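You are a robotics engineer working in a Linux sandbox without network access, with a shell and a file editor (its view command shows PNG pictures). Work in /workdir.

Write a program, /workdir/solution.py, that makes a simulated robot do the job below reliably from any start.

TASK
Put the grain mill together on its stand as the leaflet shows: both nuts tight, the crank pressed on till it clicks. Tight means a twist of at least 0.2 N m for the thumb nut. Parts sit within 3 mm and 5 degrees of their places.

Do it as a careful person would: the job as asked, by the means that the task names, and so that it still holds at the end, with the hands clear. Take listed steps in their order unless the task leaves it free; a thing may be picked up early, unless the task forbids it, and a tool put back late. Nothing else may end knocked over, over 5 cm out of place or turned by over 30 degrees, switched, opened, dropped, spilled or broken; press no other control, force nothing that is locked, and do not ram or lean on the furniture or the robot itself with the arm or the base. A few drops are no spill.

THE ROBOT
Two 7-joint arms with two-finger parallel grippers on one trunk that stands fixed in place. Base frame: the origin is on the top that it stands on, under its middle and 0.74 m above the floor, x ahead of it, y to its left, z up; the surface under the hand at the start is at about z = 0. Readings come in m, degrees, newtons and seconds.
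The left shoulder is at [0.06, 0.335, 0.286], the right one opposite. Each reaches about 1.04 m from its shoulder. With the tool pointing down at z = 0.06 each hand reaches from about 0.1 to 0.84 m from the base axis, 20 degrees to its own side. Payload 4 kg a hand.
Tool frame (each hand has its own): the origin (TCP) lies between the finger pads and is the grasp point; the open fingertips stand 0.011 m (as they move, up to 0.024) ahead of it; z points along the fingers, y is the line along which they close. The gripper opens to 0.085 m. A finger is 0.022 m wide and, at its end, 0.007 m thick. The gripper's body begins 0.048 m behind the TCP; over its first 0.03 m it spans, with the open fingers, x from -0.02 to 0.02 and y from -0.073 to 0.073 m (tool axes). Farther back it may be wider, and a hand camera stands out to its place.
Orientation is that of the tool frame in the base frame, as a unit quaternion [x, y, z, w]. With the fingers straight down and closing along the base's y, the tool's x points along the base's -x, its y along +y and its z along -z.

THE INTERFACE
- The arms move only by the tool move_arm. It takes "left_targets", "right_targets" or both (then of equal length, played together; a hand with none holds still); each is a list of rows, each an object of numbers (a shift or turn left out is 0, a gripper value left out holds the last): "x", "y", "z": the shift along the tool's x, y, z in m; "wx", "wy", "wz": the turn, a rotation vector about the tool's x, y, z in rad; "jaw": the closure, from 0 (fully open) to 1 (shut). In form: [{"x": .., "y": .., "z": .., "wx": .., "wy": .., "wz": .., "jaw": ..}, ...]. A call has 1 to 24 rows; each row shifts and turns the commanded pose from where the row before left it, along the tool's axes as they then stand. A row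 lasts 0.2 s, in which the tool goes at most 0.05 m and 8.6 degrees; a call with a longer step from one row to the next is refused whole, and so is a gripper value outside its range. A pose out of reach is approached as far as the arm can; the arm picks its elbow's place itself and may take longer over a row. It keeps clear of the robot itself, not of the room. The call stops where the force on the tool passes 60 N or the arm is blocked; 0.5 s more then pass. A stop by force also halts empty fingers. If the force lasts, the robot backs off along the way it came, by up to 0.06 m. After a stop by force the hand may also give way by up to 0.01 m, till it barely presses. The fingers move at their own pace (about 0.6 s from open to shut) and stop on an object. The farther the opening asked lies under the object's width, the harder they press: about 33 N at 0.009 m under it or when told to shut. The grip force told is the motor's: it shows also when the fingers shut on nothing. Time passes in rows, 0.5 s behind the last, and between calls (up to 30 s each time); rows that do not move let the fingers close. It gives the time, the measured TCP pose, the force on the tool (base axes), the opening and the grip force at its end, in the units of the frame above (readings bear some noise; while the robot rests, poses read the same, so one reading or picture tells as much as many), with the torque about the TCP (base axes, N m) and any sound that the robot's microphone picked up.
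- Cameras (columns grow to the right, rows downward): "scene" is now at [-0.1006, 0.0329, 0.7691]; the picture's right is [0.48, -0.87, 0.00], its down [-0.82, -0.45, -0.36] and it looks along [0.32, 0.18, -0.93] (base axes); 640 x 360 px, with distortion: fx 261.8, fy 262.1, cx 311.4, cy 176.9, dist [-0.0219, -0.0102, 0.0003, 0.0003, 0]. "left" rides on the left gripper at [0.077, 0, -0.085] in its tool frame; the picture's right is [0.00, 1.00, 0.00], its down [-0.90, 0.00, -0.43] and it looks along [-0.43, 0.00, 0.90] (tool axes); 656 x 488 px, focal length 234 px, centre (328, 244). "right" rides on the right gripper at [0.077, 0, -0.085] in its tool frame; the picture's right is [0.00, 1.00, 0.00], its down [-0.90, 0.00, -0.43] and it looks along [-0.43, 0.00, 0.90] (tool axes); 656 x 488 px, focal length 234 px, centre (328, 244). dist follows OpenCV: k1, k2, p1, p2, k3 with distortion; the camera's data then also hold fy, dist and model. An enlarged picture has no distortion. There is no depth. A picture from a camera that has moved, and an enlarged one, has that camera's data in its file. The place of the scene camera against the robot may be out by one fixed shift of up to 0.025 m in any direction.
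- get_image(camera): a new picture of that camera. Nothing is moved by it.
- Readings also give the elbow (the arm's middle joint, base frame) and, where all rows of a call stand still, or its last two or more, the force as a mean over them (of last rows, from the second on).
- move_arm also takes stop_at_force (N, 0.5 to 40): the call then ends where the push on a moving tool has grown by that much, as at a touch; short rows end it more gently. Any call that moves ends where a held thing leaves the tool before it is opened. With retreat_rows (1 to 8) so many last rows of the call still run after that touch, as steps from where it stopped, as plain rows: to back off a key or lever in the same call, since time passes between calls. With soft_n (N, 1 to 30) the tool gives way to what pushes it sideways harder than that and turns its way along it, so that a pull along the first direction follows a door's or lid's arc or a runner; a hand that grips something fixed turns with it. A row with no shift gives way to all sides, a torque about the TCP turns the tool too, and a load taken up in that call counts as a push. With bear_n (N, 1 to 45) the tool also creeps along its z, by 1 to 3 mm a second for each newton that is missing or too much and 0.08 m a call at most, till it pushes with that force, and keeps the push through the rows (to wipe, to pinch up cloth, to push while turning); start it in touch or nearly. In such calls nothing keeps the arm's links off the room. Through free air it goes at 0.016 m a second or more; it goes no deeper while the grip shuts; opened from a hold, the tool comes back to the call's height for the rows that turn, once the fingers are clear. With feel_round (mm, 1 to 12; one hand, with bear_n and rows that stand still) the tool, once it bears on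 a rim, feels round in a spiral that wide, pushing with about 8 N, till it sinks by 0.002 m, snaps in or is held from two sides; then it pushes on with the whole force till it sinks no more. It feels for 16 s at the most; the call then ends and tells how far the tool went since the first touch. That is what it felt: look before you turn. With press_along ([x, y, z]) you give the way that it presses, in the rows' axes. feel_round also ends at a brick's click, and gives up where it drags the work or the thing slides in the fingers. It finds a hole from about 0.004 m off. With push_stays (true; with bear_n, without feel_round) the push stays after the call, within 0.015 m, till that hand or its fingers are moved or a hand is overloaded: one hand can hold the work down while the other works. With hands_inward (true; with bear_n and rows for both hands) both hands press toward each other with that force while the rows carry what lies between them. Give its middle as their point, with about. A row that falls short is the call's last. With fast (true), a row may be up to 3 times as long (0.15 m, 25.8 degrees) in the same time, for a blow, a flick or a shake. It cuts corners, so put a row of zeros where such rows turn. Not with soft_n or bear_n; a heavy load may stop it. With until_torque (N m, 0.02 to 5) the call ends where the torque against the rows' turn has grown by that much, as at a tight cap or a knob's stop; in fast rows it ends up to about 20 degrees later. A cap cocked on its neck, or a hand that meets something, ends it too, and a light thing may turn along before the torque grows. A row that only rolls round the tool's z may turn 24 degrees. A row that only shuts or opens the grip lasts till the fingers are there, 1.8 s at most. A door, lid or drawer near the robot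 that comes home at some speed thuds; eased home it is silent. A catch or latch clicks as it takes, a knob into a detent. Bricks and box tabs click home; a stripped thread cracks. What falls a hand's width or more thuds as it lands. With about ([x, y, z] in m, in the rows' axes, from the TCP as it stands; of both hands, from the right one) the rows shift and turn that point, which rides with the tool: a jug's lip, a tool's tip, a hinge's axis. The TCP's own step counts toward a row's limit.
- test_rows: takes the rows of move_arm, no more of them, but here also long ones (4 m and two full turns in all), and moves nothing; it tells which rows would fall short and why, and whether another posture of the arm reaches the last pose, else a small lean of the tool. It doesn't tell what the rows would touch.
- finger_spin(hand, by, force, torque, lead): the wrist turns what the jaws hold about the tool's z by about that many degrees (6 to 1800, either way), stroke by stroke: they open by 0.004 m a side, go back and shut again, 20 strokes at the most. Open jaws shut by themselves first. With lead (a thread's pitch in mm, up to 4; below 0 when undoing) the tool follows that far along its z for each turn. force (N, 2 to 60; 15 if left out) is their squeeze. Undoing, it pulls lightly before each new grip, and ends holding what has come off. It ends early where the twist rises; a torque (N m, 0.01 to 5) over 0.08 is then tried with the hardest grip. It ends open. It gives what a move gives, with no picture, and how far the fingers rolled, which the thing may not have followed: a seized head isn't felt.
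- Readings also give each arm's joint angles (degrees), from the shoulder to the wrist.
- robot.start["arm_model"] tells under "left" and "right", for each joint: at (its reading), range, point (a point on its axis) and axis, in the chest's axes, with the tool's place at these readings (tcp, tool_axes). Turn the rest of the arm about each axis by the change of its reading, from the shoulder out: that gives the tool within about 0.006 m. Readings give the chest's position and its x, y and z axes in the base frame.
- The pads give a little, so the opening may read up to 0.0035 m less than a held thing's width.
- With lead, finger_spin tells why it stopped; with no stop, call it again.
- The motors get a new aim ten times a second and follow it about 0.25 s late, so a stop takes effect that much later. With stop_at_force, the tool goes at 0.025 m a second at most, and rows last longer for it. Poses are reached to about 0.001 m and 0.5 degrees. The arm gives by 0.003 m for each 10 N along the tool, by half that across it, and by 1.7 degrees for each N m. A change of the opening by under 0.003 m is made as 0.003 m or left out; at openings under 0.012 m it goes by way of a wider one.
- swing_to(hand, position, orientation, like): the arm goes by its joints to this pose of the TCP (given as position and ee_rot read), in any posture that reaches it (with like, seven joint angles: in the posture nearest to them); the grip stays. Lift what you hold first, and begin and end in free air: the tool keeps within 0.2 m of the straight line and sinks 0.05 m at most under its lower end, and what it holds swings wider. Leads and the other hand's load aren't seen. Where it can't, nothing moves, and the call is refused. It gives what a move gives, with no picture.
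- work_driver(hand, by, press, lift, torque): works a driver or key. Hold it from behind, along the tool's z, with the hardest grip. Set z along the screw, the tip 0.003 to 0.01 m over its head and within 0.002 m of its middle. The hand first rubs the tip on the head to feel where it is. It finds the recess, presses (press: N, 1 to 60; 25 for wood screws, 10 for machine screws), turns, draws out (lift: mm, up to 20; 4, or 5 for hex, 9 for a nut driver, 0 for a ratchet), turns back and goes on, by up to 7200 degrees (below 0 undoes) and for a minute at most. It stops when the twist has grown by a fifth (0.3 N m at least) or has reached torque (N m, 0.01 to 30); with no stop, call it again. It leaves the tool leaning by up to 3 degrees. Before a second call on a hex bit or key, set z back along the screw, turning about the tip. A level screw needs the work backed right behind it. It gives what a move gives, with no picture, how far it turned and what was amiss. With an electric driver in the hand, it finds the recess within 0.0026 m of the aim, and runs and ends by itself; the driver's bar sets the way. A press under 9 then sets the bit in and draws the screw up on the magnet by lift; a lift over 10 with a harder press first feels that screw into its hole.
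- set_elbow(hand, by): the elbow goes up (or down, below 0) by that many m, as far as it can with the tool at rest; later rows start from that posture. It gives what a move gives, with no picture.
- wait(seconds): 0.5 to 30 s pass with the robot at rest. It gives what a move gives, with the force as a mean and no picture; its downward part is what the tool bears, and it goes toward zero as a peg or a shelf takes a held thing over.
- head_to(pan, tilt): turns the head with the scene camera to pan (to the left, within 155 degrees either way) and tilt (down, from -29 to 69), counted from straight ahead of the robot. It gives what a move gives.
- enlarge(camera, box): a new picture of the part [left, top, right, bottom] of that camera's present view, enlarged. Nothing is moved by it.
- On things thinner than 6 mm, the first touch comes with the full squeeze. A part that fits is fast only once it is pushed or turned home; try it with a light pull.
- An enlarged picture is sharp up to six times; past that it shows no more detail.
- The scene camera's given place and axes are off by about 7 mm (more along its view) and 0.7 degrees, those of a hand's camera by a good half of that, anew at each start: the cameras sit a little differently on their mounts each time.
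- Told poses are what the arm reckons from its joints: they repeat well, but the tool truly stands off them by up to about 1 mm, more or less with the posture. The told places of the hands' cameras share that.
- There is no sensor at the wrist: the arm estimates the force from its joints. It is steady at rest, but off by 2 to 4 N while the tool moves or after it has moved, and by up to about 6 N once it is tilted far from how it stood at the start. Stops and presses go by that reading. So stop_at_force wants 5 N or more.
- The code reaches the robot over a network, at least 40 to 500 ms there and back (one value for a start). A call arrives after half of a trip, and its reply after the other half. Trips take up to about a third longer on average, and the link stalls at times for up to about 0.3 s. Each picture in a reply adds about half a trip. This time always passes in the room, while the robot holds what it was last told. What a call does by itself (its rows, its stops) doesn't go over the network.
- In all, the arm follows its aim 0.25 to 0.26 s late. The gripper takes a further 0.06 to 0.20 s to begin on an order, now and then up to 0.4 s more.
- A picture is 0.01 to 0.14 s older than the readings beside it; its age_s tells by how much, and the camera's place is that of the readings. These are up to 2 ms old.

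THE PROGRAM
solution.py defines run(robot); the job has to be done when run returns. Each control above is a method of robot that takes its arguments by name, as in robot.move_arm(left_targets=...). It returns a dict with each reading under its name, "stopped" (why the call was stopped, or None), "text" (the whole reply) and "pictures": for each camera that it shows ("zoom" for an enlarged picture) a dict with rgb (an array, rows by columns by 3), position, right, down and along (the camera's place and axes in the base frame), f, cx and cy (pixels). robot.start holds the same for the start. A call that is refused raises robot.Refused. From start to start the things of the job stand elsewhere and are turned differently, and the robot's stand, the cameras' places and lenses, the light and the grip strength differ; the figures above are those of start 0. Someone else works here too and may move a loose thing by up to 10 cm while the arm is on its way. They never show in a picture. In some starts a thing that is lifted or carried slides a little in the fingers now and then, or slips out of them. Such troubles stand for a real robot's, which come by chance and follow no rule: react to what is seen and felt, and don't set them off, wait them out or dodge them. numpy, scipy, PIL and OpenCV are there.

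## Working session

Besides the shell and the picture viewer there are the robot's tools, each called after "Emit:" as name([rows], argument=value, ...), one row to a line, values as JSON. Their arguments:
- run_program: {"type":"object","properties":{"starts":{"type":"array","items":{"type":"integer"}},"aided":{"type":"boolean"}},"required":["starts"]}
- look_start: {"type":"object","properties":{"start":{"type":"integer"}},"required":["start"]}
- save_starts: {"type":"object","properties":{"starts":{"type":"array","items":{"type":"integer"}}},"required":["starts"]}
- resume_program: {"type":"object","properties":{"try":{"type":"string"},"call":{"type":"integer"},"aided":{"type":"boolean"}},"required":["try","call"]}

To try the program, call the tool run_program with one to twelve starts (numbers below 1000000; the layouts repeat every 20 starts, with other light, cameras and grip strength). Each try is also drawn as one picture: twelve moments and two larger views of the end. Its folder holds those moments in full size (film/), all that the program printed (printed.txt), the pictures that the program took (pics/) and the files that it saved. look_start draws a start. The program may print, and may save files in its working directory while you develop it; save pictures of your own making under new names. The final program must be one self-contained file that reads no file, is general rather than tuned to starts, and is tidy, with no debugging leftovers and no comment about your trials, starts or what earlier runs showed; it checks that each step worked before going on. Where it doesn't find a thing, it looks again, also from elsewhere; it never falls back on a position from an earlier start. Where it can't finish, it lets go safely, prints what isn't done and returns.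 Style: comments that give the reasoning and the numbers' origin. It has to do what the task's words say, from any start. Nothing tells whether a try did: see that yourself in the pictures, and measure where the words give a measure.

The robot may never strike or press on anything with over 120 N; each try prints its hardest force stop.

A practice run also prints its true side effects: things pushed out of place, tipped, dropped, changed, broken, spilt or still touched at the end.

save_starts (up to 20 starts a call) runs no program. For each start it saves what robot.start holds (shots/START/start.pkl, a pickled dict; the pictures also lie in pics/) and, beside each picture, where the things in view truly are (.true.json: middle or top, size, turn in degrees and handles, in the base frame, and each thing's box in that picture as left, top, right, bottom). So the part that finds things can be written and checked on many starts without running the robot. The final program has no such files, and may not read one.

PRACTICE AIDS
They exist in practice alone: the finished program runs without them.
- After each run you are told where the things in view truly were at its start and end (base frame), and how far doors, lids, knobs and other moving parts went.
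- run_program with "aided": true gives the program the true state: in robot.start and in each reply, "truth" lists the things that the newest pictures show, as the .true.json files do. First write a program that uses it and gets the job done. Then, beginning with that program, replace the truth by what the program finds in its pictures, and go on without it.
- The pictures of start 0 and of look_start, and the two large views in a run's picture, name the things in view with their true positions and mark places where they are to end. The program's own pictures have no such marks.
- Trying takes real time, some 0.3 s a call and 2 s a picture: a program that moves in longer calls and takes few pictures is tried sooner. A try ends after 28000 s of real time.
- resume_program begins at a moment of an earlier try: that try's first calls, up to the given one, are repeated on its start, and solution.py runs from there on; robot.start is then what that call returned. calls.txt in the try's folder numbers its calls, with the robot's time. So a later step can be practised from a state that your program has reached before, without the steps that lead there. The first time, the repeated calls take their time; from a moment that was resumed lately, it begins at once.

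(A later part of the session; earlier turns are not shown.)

```bash
cd /workdir; cat src/45_find.py src/50_arm.py
```

```text
# ----------------------------------------------------------------------------------------------
# Finding things on the bench
# ----------------------------------------------------------------------------------------------

def likeness(view, shape, T, others=()):
    """The share of a shape's visible surface that shows its paints; each paint counts alike."""
    box = view.project(apply(T, shape.hull))
    pixels = np.stack(np.meshgrid(*np.linspace(box.min(0), box.max(0), 28).T), axis=-1).reshape(-1, 2)
    way = view.rays(pixels)
    far = shape.hits(apply(inv(T), view.eye), way @ T[:3, :3])
    seen = np.isfinite(far.min(0)) & view.holds(pixels)
    seen[seen] = in_sight(view.eye + way[seen] * far.min(0)[seen, None], view.eye, list(others) + view.covers)
    paints = np.array([str(s.paint) for s in shape.solids])[far.argmin(0)]
    shares = [view.sample(pixels[seen & (paints == p)], view.paint(p)).mean()
              for p in PAINTS if np.count_nonzero(seen & (paints == p)) > 3]
    return float(np.mean(shares)) if shares else 0.0


def showing(view, shape, T, others=()):
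    """The share of a shape that a view can show."""
    points = apply(T, shape.hull[::max(1, len(shape.hull) // 24)])
    within = view.holds(view.project(points), 2) & (apply(inv(view.T), points)[:, 2] > 0.02)
    return float(np.mean(within & in_sight(points + 0.5 * MM * UP, view.eye, list(others) + view.covers)))


def painted_from_above(views, paint, z):
    """Where a paint lies at a height, as the views agree; those from straight above count most."""
    total, weights = 0, 1e-4
    for v in views:
        weight = v.from_above(v.steepness(), z, BENCH)
        total, weights = total + weight * v.from_above(v.paint(paint), z, BENCH), weights + weight
    return total / weights


class Rest:
    """One way in which a thing rests on the bench: its pose T there, after how many degrees of heading
    it looks the same again (0 if it is round), and the holds that it offers."""

    def __init__(self, shape, holds=(), period=0, T=np.eye(4)):
        self.shape, self.holds, self.period, self.T = shape, holds, period, T
        self.poses = [turn("z", h) @ shift(*-apply(T, shape.middle)[:2]) @ T for h in range(0, period or 1, 6)]
        paints = sorted({s.paint for s in shape.solids if s.paint})
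        self.patches = {p: Shape(*[s for s in shape.solids if s.paint == p]) for p in paints}

    def alike(self, T):
        """The poses that look the same as T."""
        return [T @ inv(self.T) @ turn("z", h) @ self.T for h in range(0, 360, self.period or 10)]

    def stencil(self, patch, T):
        """A paint's footprint, less a band round it that should be free of that paint."""
        reach = np.ceil((np.linalg.norm(self.shape.size) / 2 + 16 * MM) / BENCH.step) * BENCH.step
        places = Grid((-reach, -reach), (reach, reach), BENCH.step).places
        inside = np.isfinite(heights(patch, T, places))
        gap = ndimage.distance_transform_edt(~ndimage.binary_fill_holes(inside)) * BENCH.step
        band = (gap > 6 * MM) & (gap < 14 * MM)
        return (inside / inside.sum() - 0.8 * band / band.sum()).astype(np.float32)

    def hints(self, views, near, taken, count):
        """The poses at which the paints fit best, outside of the (place, radius) spots that are taken.
        Of two that fit alike, the one closer to `near` comes first."""
        maps = {p: painted_from_above(views, p, 0.8 * apply(self.poses[0], patch.hull)[:, 2].max()) for p, patch in self.patches.items()}
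        merit, which = np.zeros(BENCH.shape), np.zeros(BENCH.shape, int)
        for i, T in enumerate(self.poses):
            fits = np.mean([np.sqrt(np.maximum(cv2.filter2D(maps[p], -1, self.stencil(patch, T)), 0)) for p, patch in self.patches.items()], axis=0)
            which[fits > merit], merit = i, np.maximum(merit, fits)
        # A thing on the bench has bench round it; a drawing on a leaflet has none.
        around = int((self.shape.size.max() + 50 * MM) / BENCH.step)
        merit[cv2.blur(painted_from_above(views, "bench", 0), (around, around)) < 0.15] = 0
        places, found = BENCH.places, []
        for place, radius in taken:
            merit[np.linalg.norm(places - place[:2], axis=2) < radius] = 0
        merit = np.where(merit > 0.35, merit / (1 + (np.linalg.norm(places - near[:2], axis=2) / 0.6) ** 2), 0)
        while len(found) < count and merit.max() > 0:
            cell = np.unravel_index(merit.argmax(), merit.shape)
            found.append(shift(*places[cell]) @ self.poses[which[cell]])
            merit[np.linalg.norm(places - places[cell], axis=2) < max(15 * MM, 0.3 * self.shape.size.max())] = 0
        return found

    def judge(self, view, T, reach, others=(), spin=0):
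        """Settle a pose on a view, from up to `reach` m and `spin` degrees off. Gives the pose and how
        well edges and paint agree, from 0 to 1."""
        level = shift(*apply(T, self.shape.middle))
        turns = np.arange(-spin, spin + 1, 2) if self.period else [0]
        T = max((slide(view, self.shape, level @ turn("z", a) @ inv(level) @ T, reach, others) for a in turns), key=lambda r: r[1])[0]
        level = shift(*apply(T, self.shape.middle))
        T, edges = fit([view], self.shape, T, (2 * MM, 2 * MM, 0, 0, 0, 2 if self.period else 0), 1.5 * MM, others, level)
        return T, edges * np.sqrt(likeness(view, self.shape, T, others))

    def best_views(self, views, T, others):
        merit = [showing(v, self.shape, T, others) for v in views]
        order = sorted(range(len(views)), key=lambda i: -merit[i] ** 3 * views[i].scale(T[:3, 3]) * unit(views[i].eye - T[:3, 3])[2] ** 2)
        return [views[i] for i in order[:3] if merit[i] > 0.6]

    def find(self, views, near, others=(), taken=(), count=8):
        """(score, pose) for each likely place, the best first."""
        found = []
        for T in self.hints(views, near, taken, count):
            judged = [self.judge(v, T, 10 * MM, others, spin=8) for v in self.best_views(views, T, others)]
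            if judged:
                judged.sort(key=lambda r: -r[1])
                found.append((float(np.mean([score for _, score in judged[:2]])), judged[0][0]))
        found.sort(key=lambda r: -r[0])
        return [(score, T) for score, T in found
                if all(np.linalg.norm((apply(T, self.shape.middle) - place)[:2]) > radius for place, radius in taken)]


# ----------------------------------------------------------------------------------------------
# One arm: its joints, its moves and its camera
# ----------------------------------------------------------------------------------------------

# Fingers down, closing along the base's y, the camera on the robot's side of the hand.
DOWN = pose(np.diag([-1.0, 1.0, -1.0]))
FULL_OPENING = 85 * MM


def tip_ahead(opening):
    """How far the fingertips stand ahead of the TCP. Each finger rides on a 57.5 mm link that stands
    37 mm out when open, which gives the 11 to 24 mm of the robot's description."""
    out = 37 * MM - (FULL_OPENING - opening) / 2
    return np.sqrt((57.5 * MM) ** 2 - out ** 2) - 33 * MM


class Chain:
    """An arm's kinematics, for many postures at once. Joint angles in degrees."""

    def __init__(self, model, chest):
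        self.zero = np.array(model["at"], float)
        self.low, self.high = np.array(model["range"], float).T
        self.points = np.array(model["point"], float) + chest
        self.axes = unit(np.array(model["axis"], float))
        self.tool = pose(Rotation.from_matrix(np.array(model["tool_axes"]).T).as_matrix(), np.array(model["tcp"]) + chest)
        self.cross = np.array([np.cross(np.eye(3), a) for a in self.axes])

    def forward(self, q):
        """The tool's poses, and the joints' points and axes."""
        a = np.radians(np.atleast_2d(q) - self.zero)
        T = np.tile(np.eye(4), (len(a), 1, 1))
        points, axes = [], []
        for i, K in enumerate(self.cross):
            points.append(T[:, :3, :3] @ self.points[i] + T[:, :3, 3])
            axes.append(T[:, :3, :3] @ self.axes[i])
            step = np.tile(np.eye(4), (len(a), 1, 1))
            step[:, :3, :3] += np.sin(a[:, i])[:, None, None] * K + (1 - np.cos(a[:, i]))[:, None, None] * (K @ K)
            step[:, :3, 3] = self.points[i] - step[:, :3, :3] @ self.points[i]
            T = T @ step
        return T @ self.tool, np.stack(points, 1), np.stack(axes, 1)

    def follow(self, q, goals):
        """The postures that reach the goals from q with joint 3 held, and how much room (degrees) they
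        leave to the joints' ends and to the stretched elbow and wrist; -1 where out of reach."""
        q = np.array(q, float)
        use = np.array([1, 1, 0, 1, 1, 1, 1.0])
        for _ in range(14):
            T, points, axes = self.forward(q)
            miss = np.hstack([goals[:, :3, 3] - T[:, :3, 3],
                              0.3 * Rotation.from_matrix(goals[:, :3, :3] @ T[:, :3, :3].transpose(0, 2, 1)).as_rotvec()])
            if np.abs(miss).max() < 0.2 * MM:
                break
            J = np.concatenate([np.cross(axes, T[:, None, :3, 3] - points), 0.3 * axes], axis=2) * use[:, None]
            step = np.degrees(J @ np.linalg.solve(J.transpose(0, 2, 1) @ J + 1e-4 * np.eye(6), miss[..., None]))[..., 0]
            q += step * np.minimum(1, 30 / np.maximum(np.abs(step).max(1, keepdims=True), 1e-9))
        return q, np.where(np.abs(miss).max(1) < MM, self.room(q), -1.0)

    def room(self, q):
        return np.minimum(np.minimum(q - self.low, self.high - q).min(1), np.minimum(q[:, 3] - 18, np.abs(q[:, 5]) - 4))

    def solve(self, goals, swivel=0.0):
        """Postures with the elbow up, or swivelled aside by joint 3, and their room."""
        wrist = goals[:, :3, 3] - goals[:, :3, 2] * np.linalg.norm(self.tool[:3, 3] - self.points[5]) - self.points[1]
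        side = np.sign(self.axes[0, 2])
        q = np.tile([0.0, 25, 0, 90, 0, 65, 0], (len(goals), 1))
        q[:, 2] = swivel
        q[:, 0] = side * np.degrees(np.arctan2(wrist[:, 1], wrist[:, 0])) + 0.7 * swivel
        T = self.forward(q)[0]
        roll = np.arctan2(np.sum(goals[:, :3, 0] * T[:, :3, 1], 1), np.sum(goals[:, :3, 0] * T[:, :3, 0], 1))
        q[:, 6] = np.degrees(roll) * np.sign(self.axes[6] @ self.tool[:3, 2])
        q, room = self.follow(q, goals)
        reached = (room != -1)
        q = wrap(q)
        return q, np.where(reached, self.room(q), -1.0)


class Arm:
    def __init__(self, robot, name):
        self.robot, self.name, self.side = robot, name, 1 if name == "left" else -1
        self.chain = Chain(robot.start["arm_model"][name], np.array(robot.start["chest position"]))
        self.offset = np.zeros(3)                   # the tool's true place against its told one
        self.read(robot.start)
        self.aim, self.rested = self.T, True        # aim: the pose from which the next rows count
        picture = robot.start["pictures"][name]
        axes = Rotation.from_matrix(np.column_stack([picture["right"], picture["down"], picture["along"]]))
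        self.lens = View(picture, pose(axes.as_matrix(), picture["position"]))
        self.camera = inv(self.T) @ self.lens.T     # in the tool frame
        self.white = BENCH_RGB                      # the bench's colour in this camera
        self.grasp = None

    def read(self, reply):
        n = self.name
        self.reply = reply
        self.T = pose(Rotation.from_quat(reply[n + "_ee_rot"]).as_matrix(), reply[n + "_position"] + self.offset)
        self.force = np.array(reply[n + "_wrist_force"], float)
        self.opening, self.posture = reply[n + "_width"], np.array(reply[n + "_joint angles"], float)
        return reply

    def rows(self, goals, pace, roll=8.0):
        """Rows along straight lines from the commanded pose through the goals."""
        rows, at = [], self.aim
        for goal in goals:
            way, spin = goal[:3, 3] - at[:3, 3], log_rot(at[:3, :3].T @ goal[:3, :3])
            n = int(max(1, np.ceil(np.linalg.norm(way) / pace), np.ceil(np.degrees(np.linalg.norm(spin)) / roll)))
            for k in range(n):
                axes = at[:3, :3] @ exp_rot(spin * k / n)
                rows.append(dict(zip(("x", "y", "z", "wx", "wy", "wz"), map(float, np.r_[axes.T @ way, spin] / n))))
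            at = goal
        return rows

    def send(self, rows, **how):
        for first in range(0, len(rows), 24):
            reply = self.read(self.robot.move_arm(**{self.name + "_targets": rows[first:first + 24]}, **how))
            if reply["stopped"]:
                break
        self.rested = False
        return reply

    def move(self, *goals, pace=0.03, **how):
        """Go straight through the goals, at most `pace` m a row. Tells why it stopped, or None."""
        stopped = self.send(self.rows(goals, pace), **how)["stopped"]
        self.aim = self.T if stopped or "bear_n" in how else goals[-1]
        return stopped

    def move_exactly(self, *goals, **how):
        """As move, and then make up for what the arm's own readings say is missing."""
        stopped = self.move(*goals, **how)
        if not stopped:
            self.rest()
            if 0.25 * MM < apart(self.T, self.aim)[0] < 3 * MM:
                self.aim = self.T
                self.move(goals[-1])
        return stopped

    def reaches(self, *goals):
        """Whether the robot would go all the way through the goals."""
        goals = goals[::-1][::1 + len(goals) // 12][::-1]
        return "fall short" not in self.robot.test_rows(**{self.name + "_targets": self.rows(goals, 1.0, 90)})["text"]

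    def swing(self, goal, posture=None, halvings=2):
        """Go to a pose by the joints. Tells whether it got there."""
        if posture is None:
            swivels = np.array([0.0, -35, 35, -70, 70])
            postures, room = self.chain.solve(np.array([goal] * len(swivels)), swivels)
            if room.max() < 2:
                return False
            posture = postures[np.argmax(np.minimum(room, 15) - np.abs(swivels) / 30)]
        try:
            self.read(self.robot.swing_to(hand=self.name, position=(goal[:3, 3] - self.offset).tolist(), like=posture.tolist(),
                                          orientation=Rotation.from_matrix(goal[:3, :3]).as_quat().tolist()))
        except self.robot.Refused:
            # Where a leaning tool turns far round, the joints' way sags too much. Raise its middle.
            middle = (self.posture + posture)[None] / 2
            via = self.chain.forward(middle)[0]
            via[0, 2, 3] = max(via[0, 2, 3], min(self.T[2, 3], goal[2, 3]))
            middle, room = self.chain.follow(middle, via)
            return bool(halvings and room[0] > 0 and self.swing(via[0], middle[0], halvings - 1) and self.swing(goal, posture, halvings - 1))
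        self.aim, self.rested = self.T if self.reply["stopped"] else goal, False
        return not self.reply["stopped"]

    def jaw(self, opening):
        self.send([dict(jaw=float(np.clip(1 - opening / FULL_OPENING, 0, 1)))])

    def rest(self):
        """The arm creeps on for about half a second after a move, and a picture is older than its readings."""
        if not self.rested:
            self.read(self.robot.wait(seconds=0.5))
            self.rested = True

    def enlarged(self, box):
        self.rest()
        picture = self.robot.enlarge(camera=self.name, box=[float(v) for v in box])["pictures"]["zoom"]
        view = View(picture, self.T @ self.camera, self.white)
        view.covers = [(fingers(self.opening), self.T)]
        return view

    def look(self, points, margin, rough=0.1 * MM):
        """A picture, enlarged so that it just holds the points and a margin round them: six times at
        most, and no more than makes a detail of the size `rough` about a pixel wide."""
        self.rest()
        points = (points[:, None] + margin * np.vstack([np.eye(3), -np.eye(3)])).reshape(-1, 3)
        points, size = apply(inv(self.T @ self.camera), points), self.lens.size
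        at = np.clip(self.lens.pixels(points), 0, size)
        share = max((np.ptp(at, axis=0) / size).max(), 1 / 6, rough * self.lens.f / points[:, 2].mean() / 1.3)
        half = size * min(share, 0.99) / 2
        middle = np.clip((at.min(0) + at.max(0)) / 2, half, size - half)
        return self.enlarged(np.r_[middle - half, middle + half])

    def look_at(self, shape, T, margin):
        return self.look(apply(T, shape.hull), margin, shape.rough)


def calibrate(sightings, stand):
    """Find how each camera sits on its hand and how far each tool is off its told place, from the
    hand's own fingers and from the stand seen from several sides. sightings: for each arm its views,
    the one of its fingers first. Corrects the arms and the views, and gives the stand's pose."""
    def marks(view, shape, T):
        points = Trace(view, shape, T, 0).local
        points = points[::max(1, len(points) // 30)]
        return view, points, view.project(apply(T, points))

    arms, on_hand, on_stand = list(sightings), [], []
    for n, arm in enumerate(arms):
        view = sightings[arm][0]
        tool, along, tips = view.covers.pop()[1], view.T[:3, 2], fingertips(arm.opening)
        T = max((slide(view, tips, shift(*along * depth * MM) @ tool, 10 * MM, along=along) for depth in range(-16, 17)), key=lambda r: r[1])[0]
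        on_hand.append(marks(view, tips, fit([view], tips, T, (2 * MM, 2 * MM, 2 * MM, 0.5, 0.5, 0.5), MM)[0]))
        for view in sightings[arm][1:]:
            if showing(view, STAND, stand) > 0.75:
                T, agreement = fit([view], STAND, slide(view, STAND, stand, 15 * MM)[0], (4 * MM, 4 * MM, 5 * MM, 0.7, 0.7, 1.5), 3 * MM)
                if agreement > 0.35:
                    on_stand.append((n, view.T @ inv(arm.camera), *marks(view, STAND, T)))
    # How far each may be off: the stand on the bench; by the robot's description each camera on its
    # mount, and each tool from its told pose, throughout and in the single view.
    sigma = np.array([[10 * MM, 10 * MM, 0, 0, 0, 0.03]] + [[4 * MM] * 3 + [0.006] * 3] * 2 + [[0.8 * MM] * 3 + [0] * 3] * 2
                     + [[0.4 * MM] * 3 + [0.001] * 3] * len(on_stand))

    def poses(x):
        P = [twist(v) for v in x.reshape(-1, 6) * sigma]
        return stand @ P[0], [arm.camera @ mount for arm, mount in zip(arms, P[1:3])], P[3:5], P[5:]

    def miss(x):
        T, cameras, offsets, errors = poses(x)
        seen = [(inv(camera), *marked) for camera, marked in zip(cameras, on_hand)]
        seen += [(inv(offsets[n] @ tool @ error @ cameras[n]) @ T, *marked) for error, (n, tool, *marked) in zip(errors, on_stand)]
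        return np.concatenate([(view.pixels(apply(P, points)) - at).ravel() for P, view, points, at in seen])

    x = np.zeros(sigma.size)
    for spread in (30, 2):
        x, _ = descend(miss, x, 1.0, spread)
    T, cameras, offsets, _ = poses(x)
    for arm, camera, offset in zip(arms, cameras, offsets):
        for view in sightings[arm]:
            view.T = offset @ view.T @ inv(arm.camera) @ camera
        arm.camera, arm.offset, arm.aim, arm.T = camera, offset[:3, 3], offset @ arm.aim, offset @ arm.T
    return T
```

```bash
cd /workdir; cat src/55_hand.py src/60_parts.py src/65_plan.py
```

```text
# ----------------------------------------------------------------------------------------------
# The hand's bulk, and the room for it
# ----------------------------------------------------------------------------------------------

# In the tool frame, in mm, from the robot's description and from pictures of one hand by the other.
PAD = 11.0      # half a finger's width
HAND_BODY = Shape(
    Block((-20, -40, -95), (20, 40, -48)),
    Lathe([(0, -135), (37.5, -135), (37.5, -85), (0, -85)]),
    Lathe([(0, -360), (47, -360), (47, -135), (0, -135)]),
    Block((-58, -18, -119), (-37, 18, -84)),
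    Block((37, -21, -116), (64, 21, -100)), Block((64, -21, -116), (93, 21, -85)),      # the camera on its bracket
    Block((37, -45, -160), (76, 45, -141))).surface(4 * MM)


def fingers(opening):
    """Pads, sloping backs, spring links and drivers at an opening."""
    w, t = opening / 2 / MM, tip_ahead(opening) / MM
    return Shape(*[solid for s in (-1, 1) for solid in (
        Block((-PAD, s * w, t - 38), (PAD, s * (w + 7.5), t)),
        *[Block((-7.5, s * w, t - 32), (7.5, s * (w + 11 + up * 0.47), t - up)) for up in (7, 12, 17, 22, 27)],
        Block((-13.5, s * w, t - 62), (13.5, s * (w + 31), t - 32)),
        Block((-19.5, s * min(w, 12), -55), (19.5, s * (w + 14), t - 38)),
        Block((-13.5, 0, -95), (13.5, s * (62 + w / 4), -50)))])


def fingertips(opening):
    """The edges of the fingertips that their own camera sees well: round the light strip on each
    one's side, and the outline of its pad."""
    w, t = opening / 2 / MM, tip_ahead(opening) / MM
    return Shape(*[solid for s in (-1, 1) for solid in (
        Block((-PAD, s * (w + 1.07), t - 37.5), (PAD, s * (w + 6.3), t - 3.9), rims=lambda x, y, z: x > 10),
        Block((-PAD, s * w, t - 37.5), (PAD, s * (w + 1.07), t), rims=lambda x, y, z: abs(y) < w + 0.1 and (x < -10 or z > t - 1)))])


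def hand_points(*openings):
    return np.vstack([HAND_BODY] + [fingers(opening).surface(3 * MM) for opening in openings])


class Hold:
    """A way to take a thing that rests on a level. The hand leans by `tilt`, with its camera up, and
    closes across `width`. The lowest corner of its pads is `low` over the level, and the spot `at`
    lies `aside` from that corner along the tips' edge. All in mm. `cost` ranks the holds of one thing."""

    def __init__(self, width, low, tilt=0, aside=PAD, at=(0, 0), yaw=0, cost=0.0):
        self.width, self.cost = width * MM, cost + tilt / 60
        self.frame = shift(at[0] * MM, at[1] * MM, (low + 6) * MM) @ turn("z", yaw)       # at the pads; y across them
        self.T = (shift(at[0] * MM, at[1] * MM, (low + aside * np.sin(np.radians(tilt))) * MM) @ turn("z", yaw) @ DOWN
                  @ turn("y", tilt) @ shift((PAD - aside) * MM, 0, -tip_ahead(self.width)))

    def fits(self, opening):
        """Whether the jaws read as they should on this hold. The pads give by up to 3.5 mm."""
        return max(self.width - 4.5 * MM, 1.2 * MM) < opening < self.width + 3.5 * MM


# The robot's own fixed parts: the arms' columns, and the head's mast with its foot and bracket.
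ROBOT = Shape(
    *[Lathe([(0, 0), (56, 0), (56, 420), (0, 420)], at=(60, y, 0)) for y in (-335, 335)],
    Lathe([(0, 0), (58, 0), (58, 140), (0, 140)]), Block((-150, -30, 0), (75, 30, 140)), Block((-150, -40, 0), (-30, 40, 800)))


def stamp(height, grid, shape, T):
    """Raise a height map to a shape's top."""
    hull = apply(T, shape.hull)
    (i0, i1), (j0, j1) = grid.cells(np.array([hull.min(0), hull.max(0)]))
    window = np.s_[i0:i1 + 1, j0:j1 + 1]
    height[window] = np.maximum(height[window], heights(shape, T, grid.places[window]))


def grown(height, cells):
    return cv2.dilate(height, cv2.getStructuringElement(cv2.MORPH_ELLIPSE, (2 * cells + 1,) * 2))


class Terrain:
    """The heights round a place, to the mm. A hand comes and goes straight down and up, so it has a
    free way if all of it ends above them."""
    MARGINS = (0, 1, 2, 4, 7, 11)       # mm

    def __init__(self, place, relief, things):
        self.grid = Grid(place[:2] - 0.33, place[:2] + 0.33, MM)
        height = relief[BENCH.cells(self.grid.places)]
        for shape, T in things:
            stamp(height, self.grid, shape, T)
        # Heights are known better than places, so the margin over things is a quarter of that beside them.
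        self.levels = [grown(np.where(height > 0, height + m * MM / 4, 0).astype(np.float32), m) for m in self.MARGINS]

    def clearance(self, poses, points):
        """For each pose the margin (mm) that the points keep; -1 where they would hit something."""
        margins = np.full(len(poses), -1.0)
        for i, T in enumerate(poses):
            at = apply(T, points)
            cells = self.grid.cells(at)
            for margin, level in zip(self.MARGINS, self.levels):
                if np.any(at[:, 2] <= level[cells]):
                    break
                margins[i] = margin
        return margins


def outline_mask(view, things):
    """The pixels that the (shape, pose) things cover, with a fringe for the error of their poses."""
    mask = np.zeros(view.size[::-1], np.uint8)
    for shape, T in things:
        for solid in shape.solids:
            corners = apply(inv(view.T) @ T @ solid.T, solid.hull())
            if corners[:, 2].max() > 0.02:
                corners[:, 2] = np.maximum(corners[:, 2], 0.02)
                cv2.fillConvexPoly(mask, cv2.convexHull(np.clip(view.pixels(corners), -2e4, 2e4).astype(np.int32)), 1)
    return grown(mask, 5).astype(np.float32)


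def map_relief(views, things):
    """The heights of all that isn't among the known things: leaflets, the wall, other people's work."""
    known = [outline_mask(v, things + v.covers) for v in views]
    bare = np.max([v.from_above(v.paint("bench"), 0, BENCH) for v in views], axis=0) > 0.6
    under = np.zeros(BENCH.shape, np.float32)
    for shape, T in things:
        stamp(under, BENCH, shape, T)
    ground = cv2.morphologyEx((bare | (grown(under, 3) > 0)).astype(np.uint8), cv2.MORPH_OPEN, np.ones((5, 5)))
    # Where the ground ends at the back stands a leaflet, which leans back by 30 degrees, or the wall.
    x = BENCH.places[..., 0]
    labels = ndimage.label((ground == 0) & (x > 0.2))[0]
    foot = ndimage.median_filter(np.where(labels == labels[-1, 0], x, 1).min(0), 101, mode="nearest")
    back = np.where(x > np.percentile(foot, 95), 1.0, np.clip((x - foot) * np.tan(np.radians(60)), 0, 0.28))
    # A cell of space is filled if no view sees bench through it and two see some other thing. Rays
    # that end on known things or at the back tell nothing.
    step, open_ground, marks = 15 * MM, (x < foot - 15 * MM) & (x > 0), []
    for v, hidden in zip(views, known):
        rays = v.on_level(np.stack(np.meshgrid(*map(np.arange, v.size)), axis=-1), 0)
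        marks.append(np.dstack([v.paint("bench"), (1 - v.paint("bench")) * open_ground[BENCH.cells(rays)]]) * (1 - hidden[..., None]))
    filled = []
    for z in np.arange(0, 0.25, step):
        seen = np.array([v.from_above(mark.astype(np.float32), z, BENCH) > 0.6 for v, mark in zip(views, marks)])
        solid = ~seen[..., 0].any(0) & (seen[..., 1].sum(0) >= 2)
        filled.append(cv2.morphologyEx(solid.astype(np.uint8), cv2.MORPH_OPEN, np.ones((2, 2))))
    labels = ndimage.label(filled, np.ones((3, 3, 3)))[0]
    # What counts stands on the bench with a foot of 1.5 square cm or more.
    standing = np.isin(labels, np.flatnonzero(np.bincount(labels[0][labels[0] > 0], minlength=1) > 36))
    tops = (standing * step * np.arange(1, len(filled) + 1)[:, None, None]).max(0)
    return grown(np.maximum(back, tops).astype(np.float32), 1)
# ----------------------------------------------------------------------------------------------
# The parts: how they rest, how they are held and where they go
# ----------------------------------------------------------------------------------------------

def plain_holds(width, low, **where):
    """Straight down if there is room; else with the pads a little to one side, or leaning."""
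    return ([Hold(width, low, **where)] + [Hold(width, low, 0, PAD + s, cost=0.5, **where) for s in (-4, 4)]
            + [Hold(width, low, tilt, 5, cost=0.5, **where) for tilt in (15, 25, 35)])


def past_the_spindle(width, low, aside):
    """The spindle stands higher over a low seat than the palm does over the fingertips, so the hand has
    to lean. From 35 degrees on the backs of the fingers also pass the posts. The plain holds serve to
    bring a part out of a tight corner."""
    return [Hold(width, low, tilt, aside, cost=-tilt / 30) for tilt in (35, 40, 45)] + plain_holds(width, low)


class Part:
    """rests[0] is upright. seat: its pose on the stand. gates: what it is threaded on or into on its
    way down, each with the height (mm) of the part's underside at which they meet."""

    def __init__(self, name, rests, seat=None, **gates):
        self.name, self.rests, self.seat = name, rests, seat
        self.shape, self.gates = rests[0].shape, {gate: z * MM for gate, z in gates.items()}
        self.T, self.rest, self.mounted = None, rests[0], False
        self.last = None        # where it was when it was lost from sight
        self.not_at = []        # places where a close look didn't show it

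    def __str__(self):
        return self.name


def mill_parts():
    """The parts in the leaflet's order. Each seat follows from the sizes of the parts under it."""
    def at(z, y=0.0, yaw=0.0):
        return shift(0, y * MM, z * MM) @ turn("z", yaw)

    both = (0, 180)
    flour_bin = Rest(BIN, [hold for yaw in both for hold in (
        [Hold(60, 26, tilt, at=(-12, 0), yaw=yaw) for tilt in (0, 15, 30)]
        + [Hold(60, 24, tilt, at=(x, 0), yaw=yaw, cost=2) for x in (-26, 4, 26) for tilt in (0, 20, 35)]
        + [Hold(4, 30, tilt, at=(0, y), yaw=yaw, cost=2.5) for y in (-28, 28) for tilt in (0, 20, 35)])], 360)
    bush, nut = Rest(BUSH, plain_holds(23.6, 9.5)), Rest(NUT, plain_holds(25.6, 5))
    bridge = Rest(BRIDGE, [Hold(26, 1.5, tilt, PAD if tilt == 0 else 4, at=(x, 0), cost=abs(x) / 30)
                           for x in (0, -25, 25) for tilt in (0, 20, 35)], 180)
    # The crank lies on its hub and its knob. A hold on the knob that leans by about 45 degrees leans
    # as much the other way once the crank stands.
    on_its_side = [Rest(CRANK, [Hold(24, 1.5, tilt, 0, at=(72, -5.5 * s), yaw=-90 * s, cost=abs(tilt - 45) / 20) for tilt in (35, 45, 55)]
                        + [Hold(24, 4, tilt, at=(72, -5.5 * s), yaw=yaw) for tilt in (0, 20) for yaw in (-90, 90)]
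                        + [Hold(4.7, 6, tilt, at=(40, 16 * s), yaw=yaw, cost=0.3) for tilt in (0, 20) for yaw in both],
                        360, shift(z=11.5 * MM) @ turn("x", 88 * s) @ shift(z=-18.5 * MM)) for s in (-1, 1)]
    return [
        Part("flour bin", [flour_bin], at(PLATE)),
        Part("lower bush", [bush], at(66), bore=DECK),
        Part("spindle", [Rest(SPINDLE, [Hold(10, 112, tilt) for tilt in (0, 15)])], at(68), bore=84),
        Part("spacer", [Rest(SPACER, past_the_spindle(19.4, 1, 3))], at(89), spindle=SPINDLE_TOP),
        Part("cone burr", [Rest(CONE, past_the_spindle(33.6, 1, 4))], at(98), spindle=SPINDLE_TOP),
        Part("burr housing", [Rest(HOUSING, past_the_spindle(59.8, 15, 14))], at(DECK), bore=79),
        Part("ring burr", [Rest(RING_BURR, past_the_spindle(50.8, 13, 7))], at(100), bore=112),
        Part("hopper", [Rest(HOPPER, [Hold(3, 39, tilt, PAD if tilt == 0 else 6, at=(0, 42.6), yaw=yaw)
                                      for tilt in (0, 15, 30) for yaw in both])], at(112), bore=124),
        Part("bridge", [bridge], at(158, yaw=90), spindle=SPINDLE_TOP, posts=POST_TOP),
        Part("left thumb nut", [nut], at(168, POST_Y), posts=POST_TOP),
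        Part("right thumb nut", [nut], at(168, -POST_Y), posts=POST_TOP),
        Part("upper bush", [bush], at(160), spindle=SPINDLE_TOP, bore=168),
        Part("setting ring", [Rest(SETTING_RING, plain_holds(31.3, 1.5))], at(178), spindle=SPINDLE_TOP),
        Part("crank", [Rest(CRANK, [Hold(22, 2, yaw=yaw) for yaw in both], 360)] + on_its_side, at(188, yaw=-90), spindle=SPINDLE_TOP),
    ]


# The spindle is found by the holder that it stands in, with its foot 14 mm over the bench.
IN_HOLDER = shift(z=14 * MM)
LOADED_HOLDER = Rest(Shape(*HOLDER.solids, Lathe(SPINDLE.solids[0].profile / MM, at=(0, 0, 14))), period=90)
# ----------------------------------------------------------------------------------------------
# What stands where, and planning a part's way
# ----------------------------------------------------------------------------------------------

GAP, RELEASE_GAP = 6 * MM, 2.5 * MM     # between each pad and the part, on the way to it and from it
# Swings keep what is carried over the mill, the highest thing in front of the leaflets (0.21 m), even
# if they sink by the 0.05 m that the robot's description allows for.
CEILING = 0.26
PASSING, LOOSE_THINGS = 12 * MM, 40 * MM      # a carried part also passes over a bin or hopper that someone has moved


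class Mishap(Exception):
    """A step didn't work out as planned."""


class Station:
    """A tool pose near the work, the pose straight over it that an arm swings to, and its posture there."""

    def __init__(self, cost, T, above, posture):
        self.cost, self.T, self.above, self.posture = cost, T, above, posture


class Plan:
    """An arm takes a part with one hold (`grip`: the tool in the part's frame) and brings it elsewhere."""

    def __init__(self, arm, hold, grip, picks, places):
        # The less the joints have to turn between the two stations, the shorter and simpler the way.
        costs = np.array([[a.cost + b.cost + np.abs(a.posture - b.posture).max() / 70 for b in places] for a in picks])
        self.arm, self.hold, self.grip, self.cost = arm, hold, grip, hold.cost + costs.min()
        self.picks = [picks[i] for i in costs.min(1).argsort()]
        self.places = [places[i] for i in costs[costs.min(1).argmin()].argsort()]


class Grasp:
    """A part in a hand. In the tool frame: T is its pose, `pads` the frame of the pads' touch, and
    `seen` the pose that its picture gave, which shares the errors of later pictures."""

    def __init__(self, part, plan):
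        self.part, self.hold, self.T = part, plan.hold, inv(plan.grip)
        self.pads = self.T @ inv(part.rest.T) @ plan.hold.frame
        self.seen, self.agreement = self.T, 0.0


def attitude(T):
    """All holds close along a level line, so a heading and a tilt tell how the hand is turned."""
    yaw = heading(T[:3, 1]) - 90
    along = turn("z", -yaw)[:3, :3] @ T[:3, 2]
    return yaw, np.degrees(np.arctan2(-along[0], -along[2]))


class Bench:
    def __init__(self, arms):
        self.arms, self.parts = arms, mill_parts()
        self.holder = Part("spindle holder", [LOADED_HOLDER])
        self.stand = None
        self.relief = np.zeros(BENCH.shape, np.float32)
        self.barred = []        # (arm, tool pose) that the robot couldn't reach after all

    def part(self, name):
        return next(p for p in self.parts if p.name == name)

    def things(self, but=None, near=None, reach=0.2):
        """(shape, pose) of all that is known."""
        known = [(STAND, self.stand), (HOLDER, self.holder.T)] + [(p.shape, p.T) for p in self.parts if p is not but]
        return [(shape, T) for shape, T in known if T is not None and (near is None or np.linalg.norm(T[:2, 3] - near[:2]) < reach)]

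    def terrain(self, place, but=None):
        return Terrain(place, self.relief, self.things(but, place, 0.45) + [(ROBOT, np.eye(4))])

    def stations(self, poses, points, terrain, height):
        """For each arm the tool poses that it reaches with room for the hand, the best first."""
        poses = np.array(poses)
        margins = terrain.clearance(poses, points)
        poses, margins = poses[margins >= 0], margins[margins >= 0]
        found = {arm: [] for arm in self.arms}
        if not len(poses):
            return found
        swivels = np.array([0.0, -35, 35, -70, 70])
        lows = np.tile(poses, (len(swivels), 1, 1))
        highs = lows.copy()
        highs[:, 2, 3] = np.maximum(height, lows[:, 2, 3] + 0.03)
        swivel = np.repeat(swivels, len(poses))
        for arm in self.arms:
            q, room = arm.chain.solve(highs, swivel)
            low_q, low_room = arm.chain.follow(q, lows)
            room = np.minimum(room, low_room)
            cost = (np.tile(6 / (1 + margins), len(swivels)) + np.maximum(0, 22 - room) / 8 + np.abs(swivel) / 60
                    + np.abs(low_q[:, 6]) / 400 + np.abs(low_q[:, 3] - 100) / 100)
            cost = np.where(room > 4, cost, np.inf).reshape(len(swivels), -1)
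            for i, k in enumerate(cost.argmin(0) * len(poses) + np.arange(len(poses))):
                if np.isfinite(cost.flat[k]) and not any(a is arm and np.less(apart(T, poses[i]), (0.015, 20)).all() for a, T in self.barred):
                    found[arm].append(Station(cost.flat[k], poses[i], highs[k], q[k]))
            found[arm].sort(key=lambda s: s.cost)
        return found

    def plan(self, part, rest, starts, goals):
        """The best way to bring a part from one of the starts to one of the goals, or None."""
        here, there = self.terrain(starts[0][:3, 3], part), self.terrain(goals[0][:3, 3], part)
        best = None
        for hold in sorted(rest.holds, key=lambda h: h.cost):
            if best and best.cost < hold.cost + 1.5:
                break
            grip = inv(rest.T) @ hold.T
            places = self.stations([T @ grip for T in goals], hand_points(hold.width, hold.width + 2 * RELEASE_GAP), there,
                                   carrying_height(part.shape, goals[0], grip))
            if not any(places.values()):
                continue
            picks = self.stations([T @ grip for T in starts], hand_points(hold.width, hold.width + 2 * GAP), here,
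                                  carrying_height(part.shape, starts[0], grip))
            for arm in self.arms:
                if picks[arm] and places[arm]:
                    plan = Plan(arm, hold, grip, picks[arm], places[arm])
                    best = plan if best is None or plan.cost < best.cost else best
        return best

    def route(self, part, seats):
        """A part's next move: to its seat if one hold allows that, else to a free spot that leads on.
        Gives the plan, and for a move to a free spot how the part will rest there."""
        upright, starts = part.rests[0], part.rest.alike(part.T)
        plan = part.rest is upright and self.plan(part, upright, starts, seats)
        if plan:
            return plan, None
        spots = list(itertools.islice(self.free_spots(part), 8))
        for rest in sorted(part.rests, key=lambda r: (r is not upright, r is not part.rest)):
            for spot in spots:
                goals, stood_up = ([shift(*spot) @ turn("z", h) @ r.poses[0] for h in range(0, 360, 15)] for r in (rest, upright))
                onward = self.plan(part, rest, goals, seats if rest is upright else stood_up)
                if onward and rest.period:
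                    goals = [s.T @ inv(onward.grip) for s in onward.picks[:8]]
                plan = onward and self.plan(part, part.rest, starts, goals)
                if plan:
                    return plan, rest
        raise Mishap(f"no hand has room to take the {part}")

    def skyline(self, but=None):
        height = self.relief.copy()
        for shape, T in self.things(but) + [(ROBOT, np.eye(4))]:
            stamp(height, BENCH, shape, T)
        return height

    def ways(self, arm, goal):
        """Ways to carry a part to over a goal, as lists of tool poses, the best first. They keep low,
        so that a part that slips out doesn't fall far, but pass all things by PASSING."""
        grasp, start = arm.grasp, arm.aim
        cells = round(PASSING / BENCH.step)
        level = grown(np.maximum(self.skyline(), LOOSE_THINGS).astype(np.float32), cells) + PASSING
        points = np.vstack([hand_points(grasp.hold.width)[::3], apply(grasp.T, grasp.part.shape.surface())])
        (yaw, tilt), (end_yaw, end_tilt) = attitude(start), attitude(goal)
        line, short = goal[:3, 3] - start[:3, 3], wrap(end_yaw - yaw)
        found = []
        for spin, bow in itertools.product((short, short - np.copysign(360, short)), (0, 0.25, -0.25)):
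            # Two samples for each row of 25 mm or 8 degrees.
            n = 2 * int(max(np.linalg.norm(line[:2]) * (1 + abs(bow)) / 0.025, np.hypot(spin, end_tilt - tilt) / 8) + 1)
            poses = np.array([shift(*start[:3, 3] + t * line + 4 * t * (1 - t) * bow * np.cross(UP, line))
                              @ turn("z", yaw + t * spin) @ DOWN @ turn("y", tilt + t * (end_tilt - tilt)) for t in np.linspace(0, 1, n + 1)])
            poses[-1] = goal
            need = np.array([T[2, 3] + (level[BENCH.cells(at)] - at[:, 2]).max() for T in poses for at in [apply(T, points)]])
            need[[0, -1]] = np.maximum(need[[0, -1]], (start[2, 3], goal[2, 3]))
            need, poses = ndimage.maximum_filter1d(need, 3)[::2], poses[::2]
            need = (need - 0.04 * np.abs(np.subtract.outer(*[np.arange(len(need))] * 2))).max(1)      # 40 mm a row up or down
            poses[:, 2, 3] = np.minimum(np.maximum.accumulate(need), np.maximum.accumulate(need[::-1])[::-1])
            posture, room = arm.posture[None], 90
            for T in poses:
                posture, left = arm.chain.follow(posture, T[None])
                room = min(room, left[0])
            if need.max() < 0.45:
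                found.append((poses[:, 2, 3].sum() + 0.05 * len(poses) + 100 * (room < 3), list(poses)))
        return [poses for _, poses in sorted(found, key=lambda f: f[0])]

    def free_spots(self, part):
        """Places to set a part down at: well clear of all else, and handy to the stand and both arms."""
        height = self.skyline(part)
        room = np.minimum(ndimage.distance_transform_edt(height == 0), ndimage.distance_transform_edt(height < 0.05) - 20) * BENCH.step
        room -= np.hypot(*part.shape.size[:2]) / 2
        x, y = np.moveaxis(BENCH.places, -1, 0)
        merit = np.minimum(room, 0.05) - 0.1 * np.hypot(x - 0.3, y - 0.6 * self.stand[1, 3])
        merit[(room < 0.01) | (x < 0.14) | (x > 0.5)] = -np.inf
        while np.isfinite(merit.max()) and merit.max() > -0.06:
            place = BENCH.places[np.unravel_index(merit.argmax(), merit.shape)]
            merit[np.linalg.norm(BENCH.places - place, axis=2) < 0.07] = -np.inf
            yield place


def carrying_height(shape, T, grip):
    """The TCP's height at which a part that is held in the pose T passes over everything."""
    return CEILING + max((T @ grip)[2, 3] - apply(T, shape.hull)[:, 2].min(), 0.025)
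```

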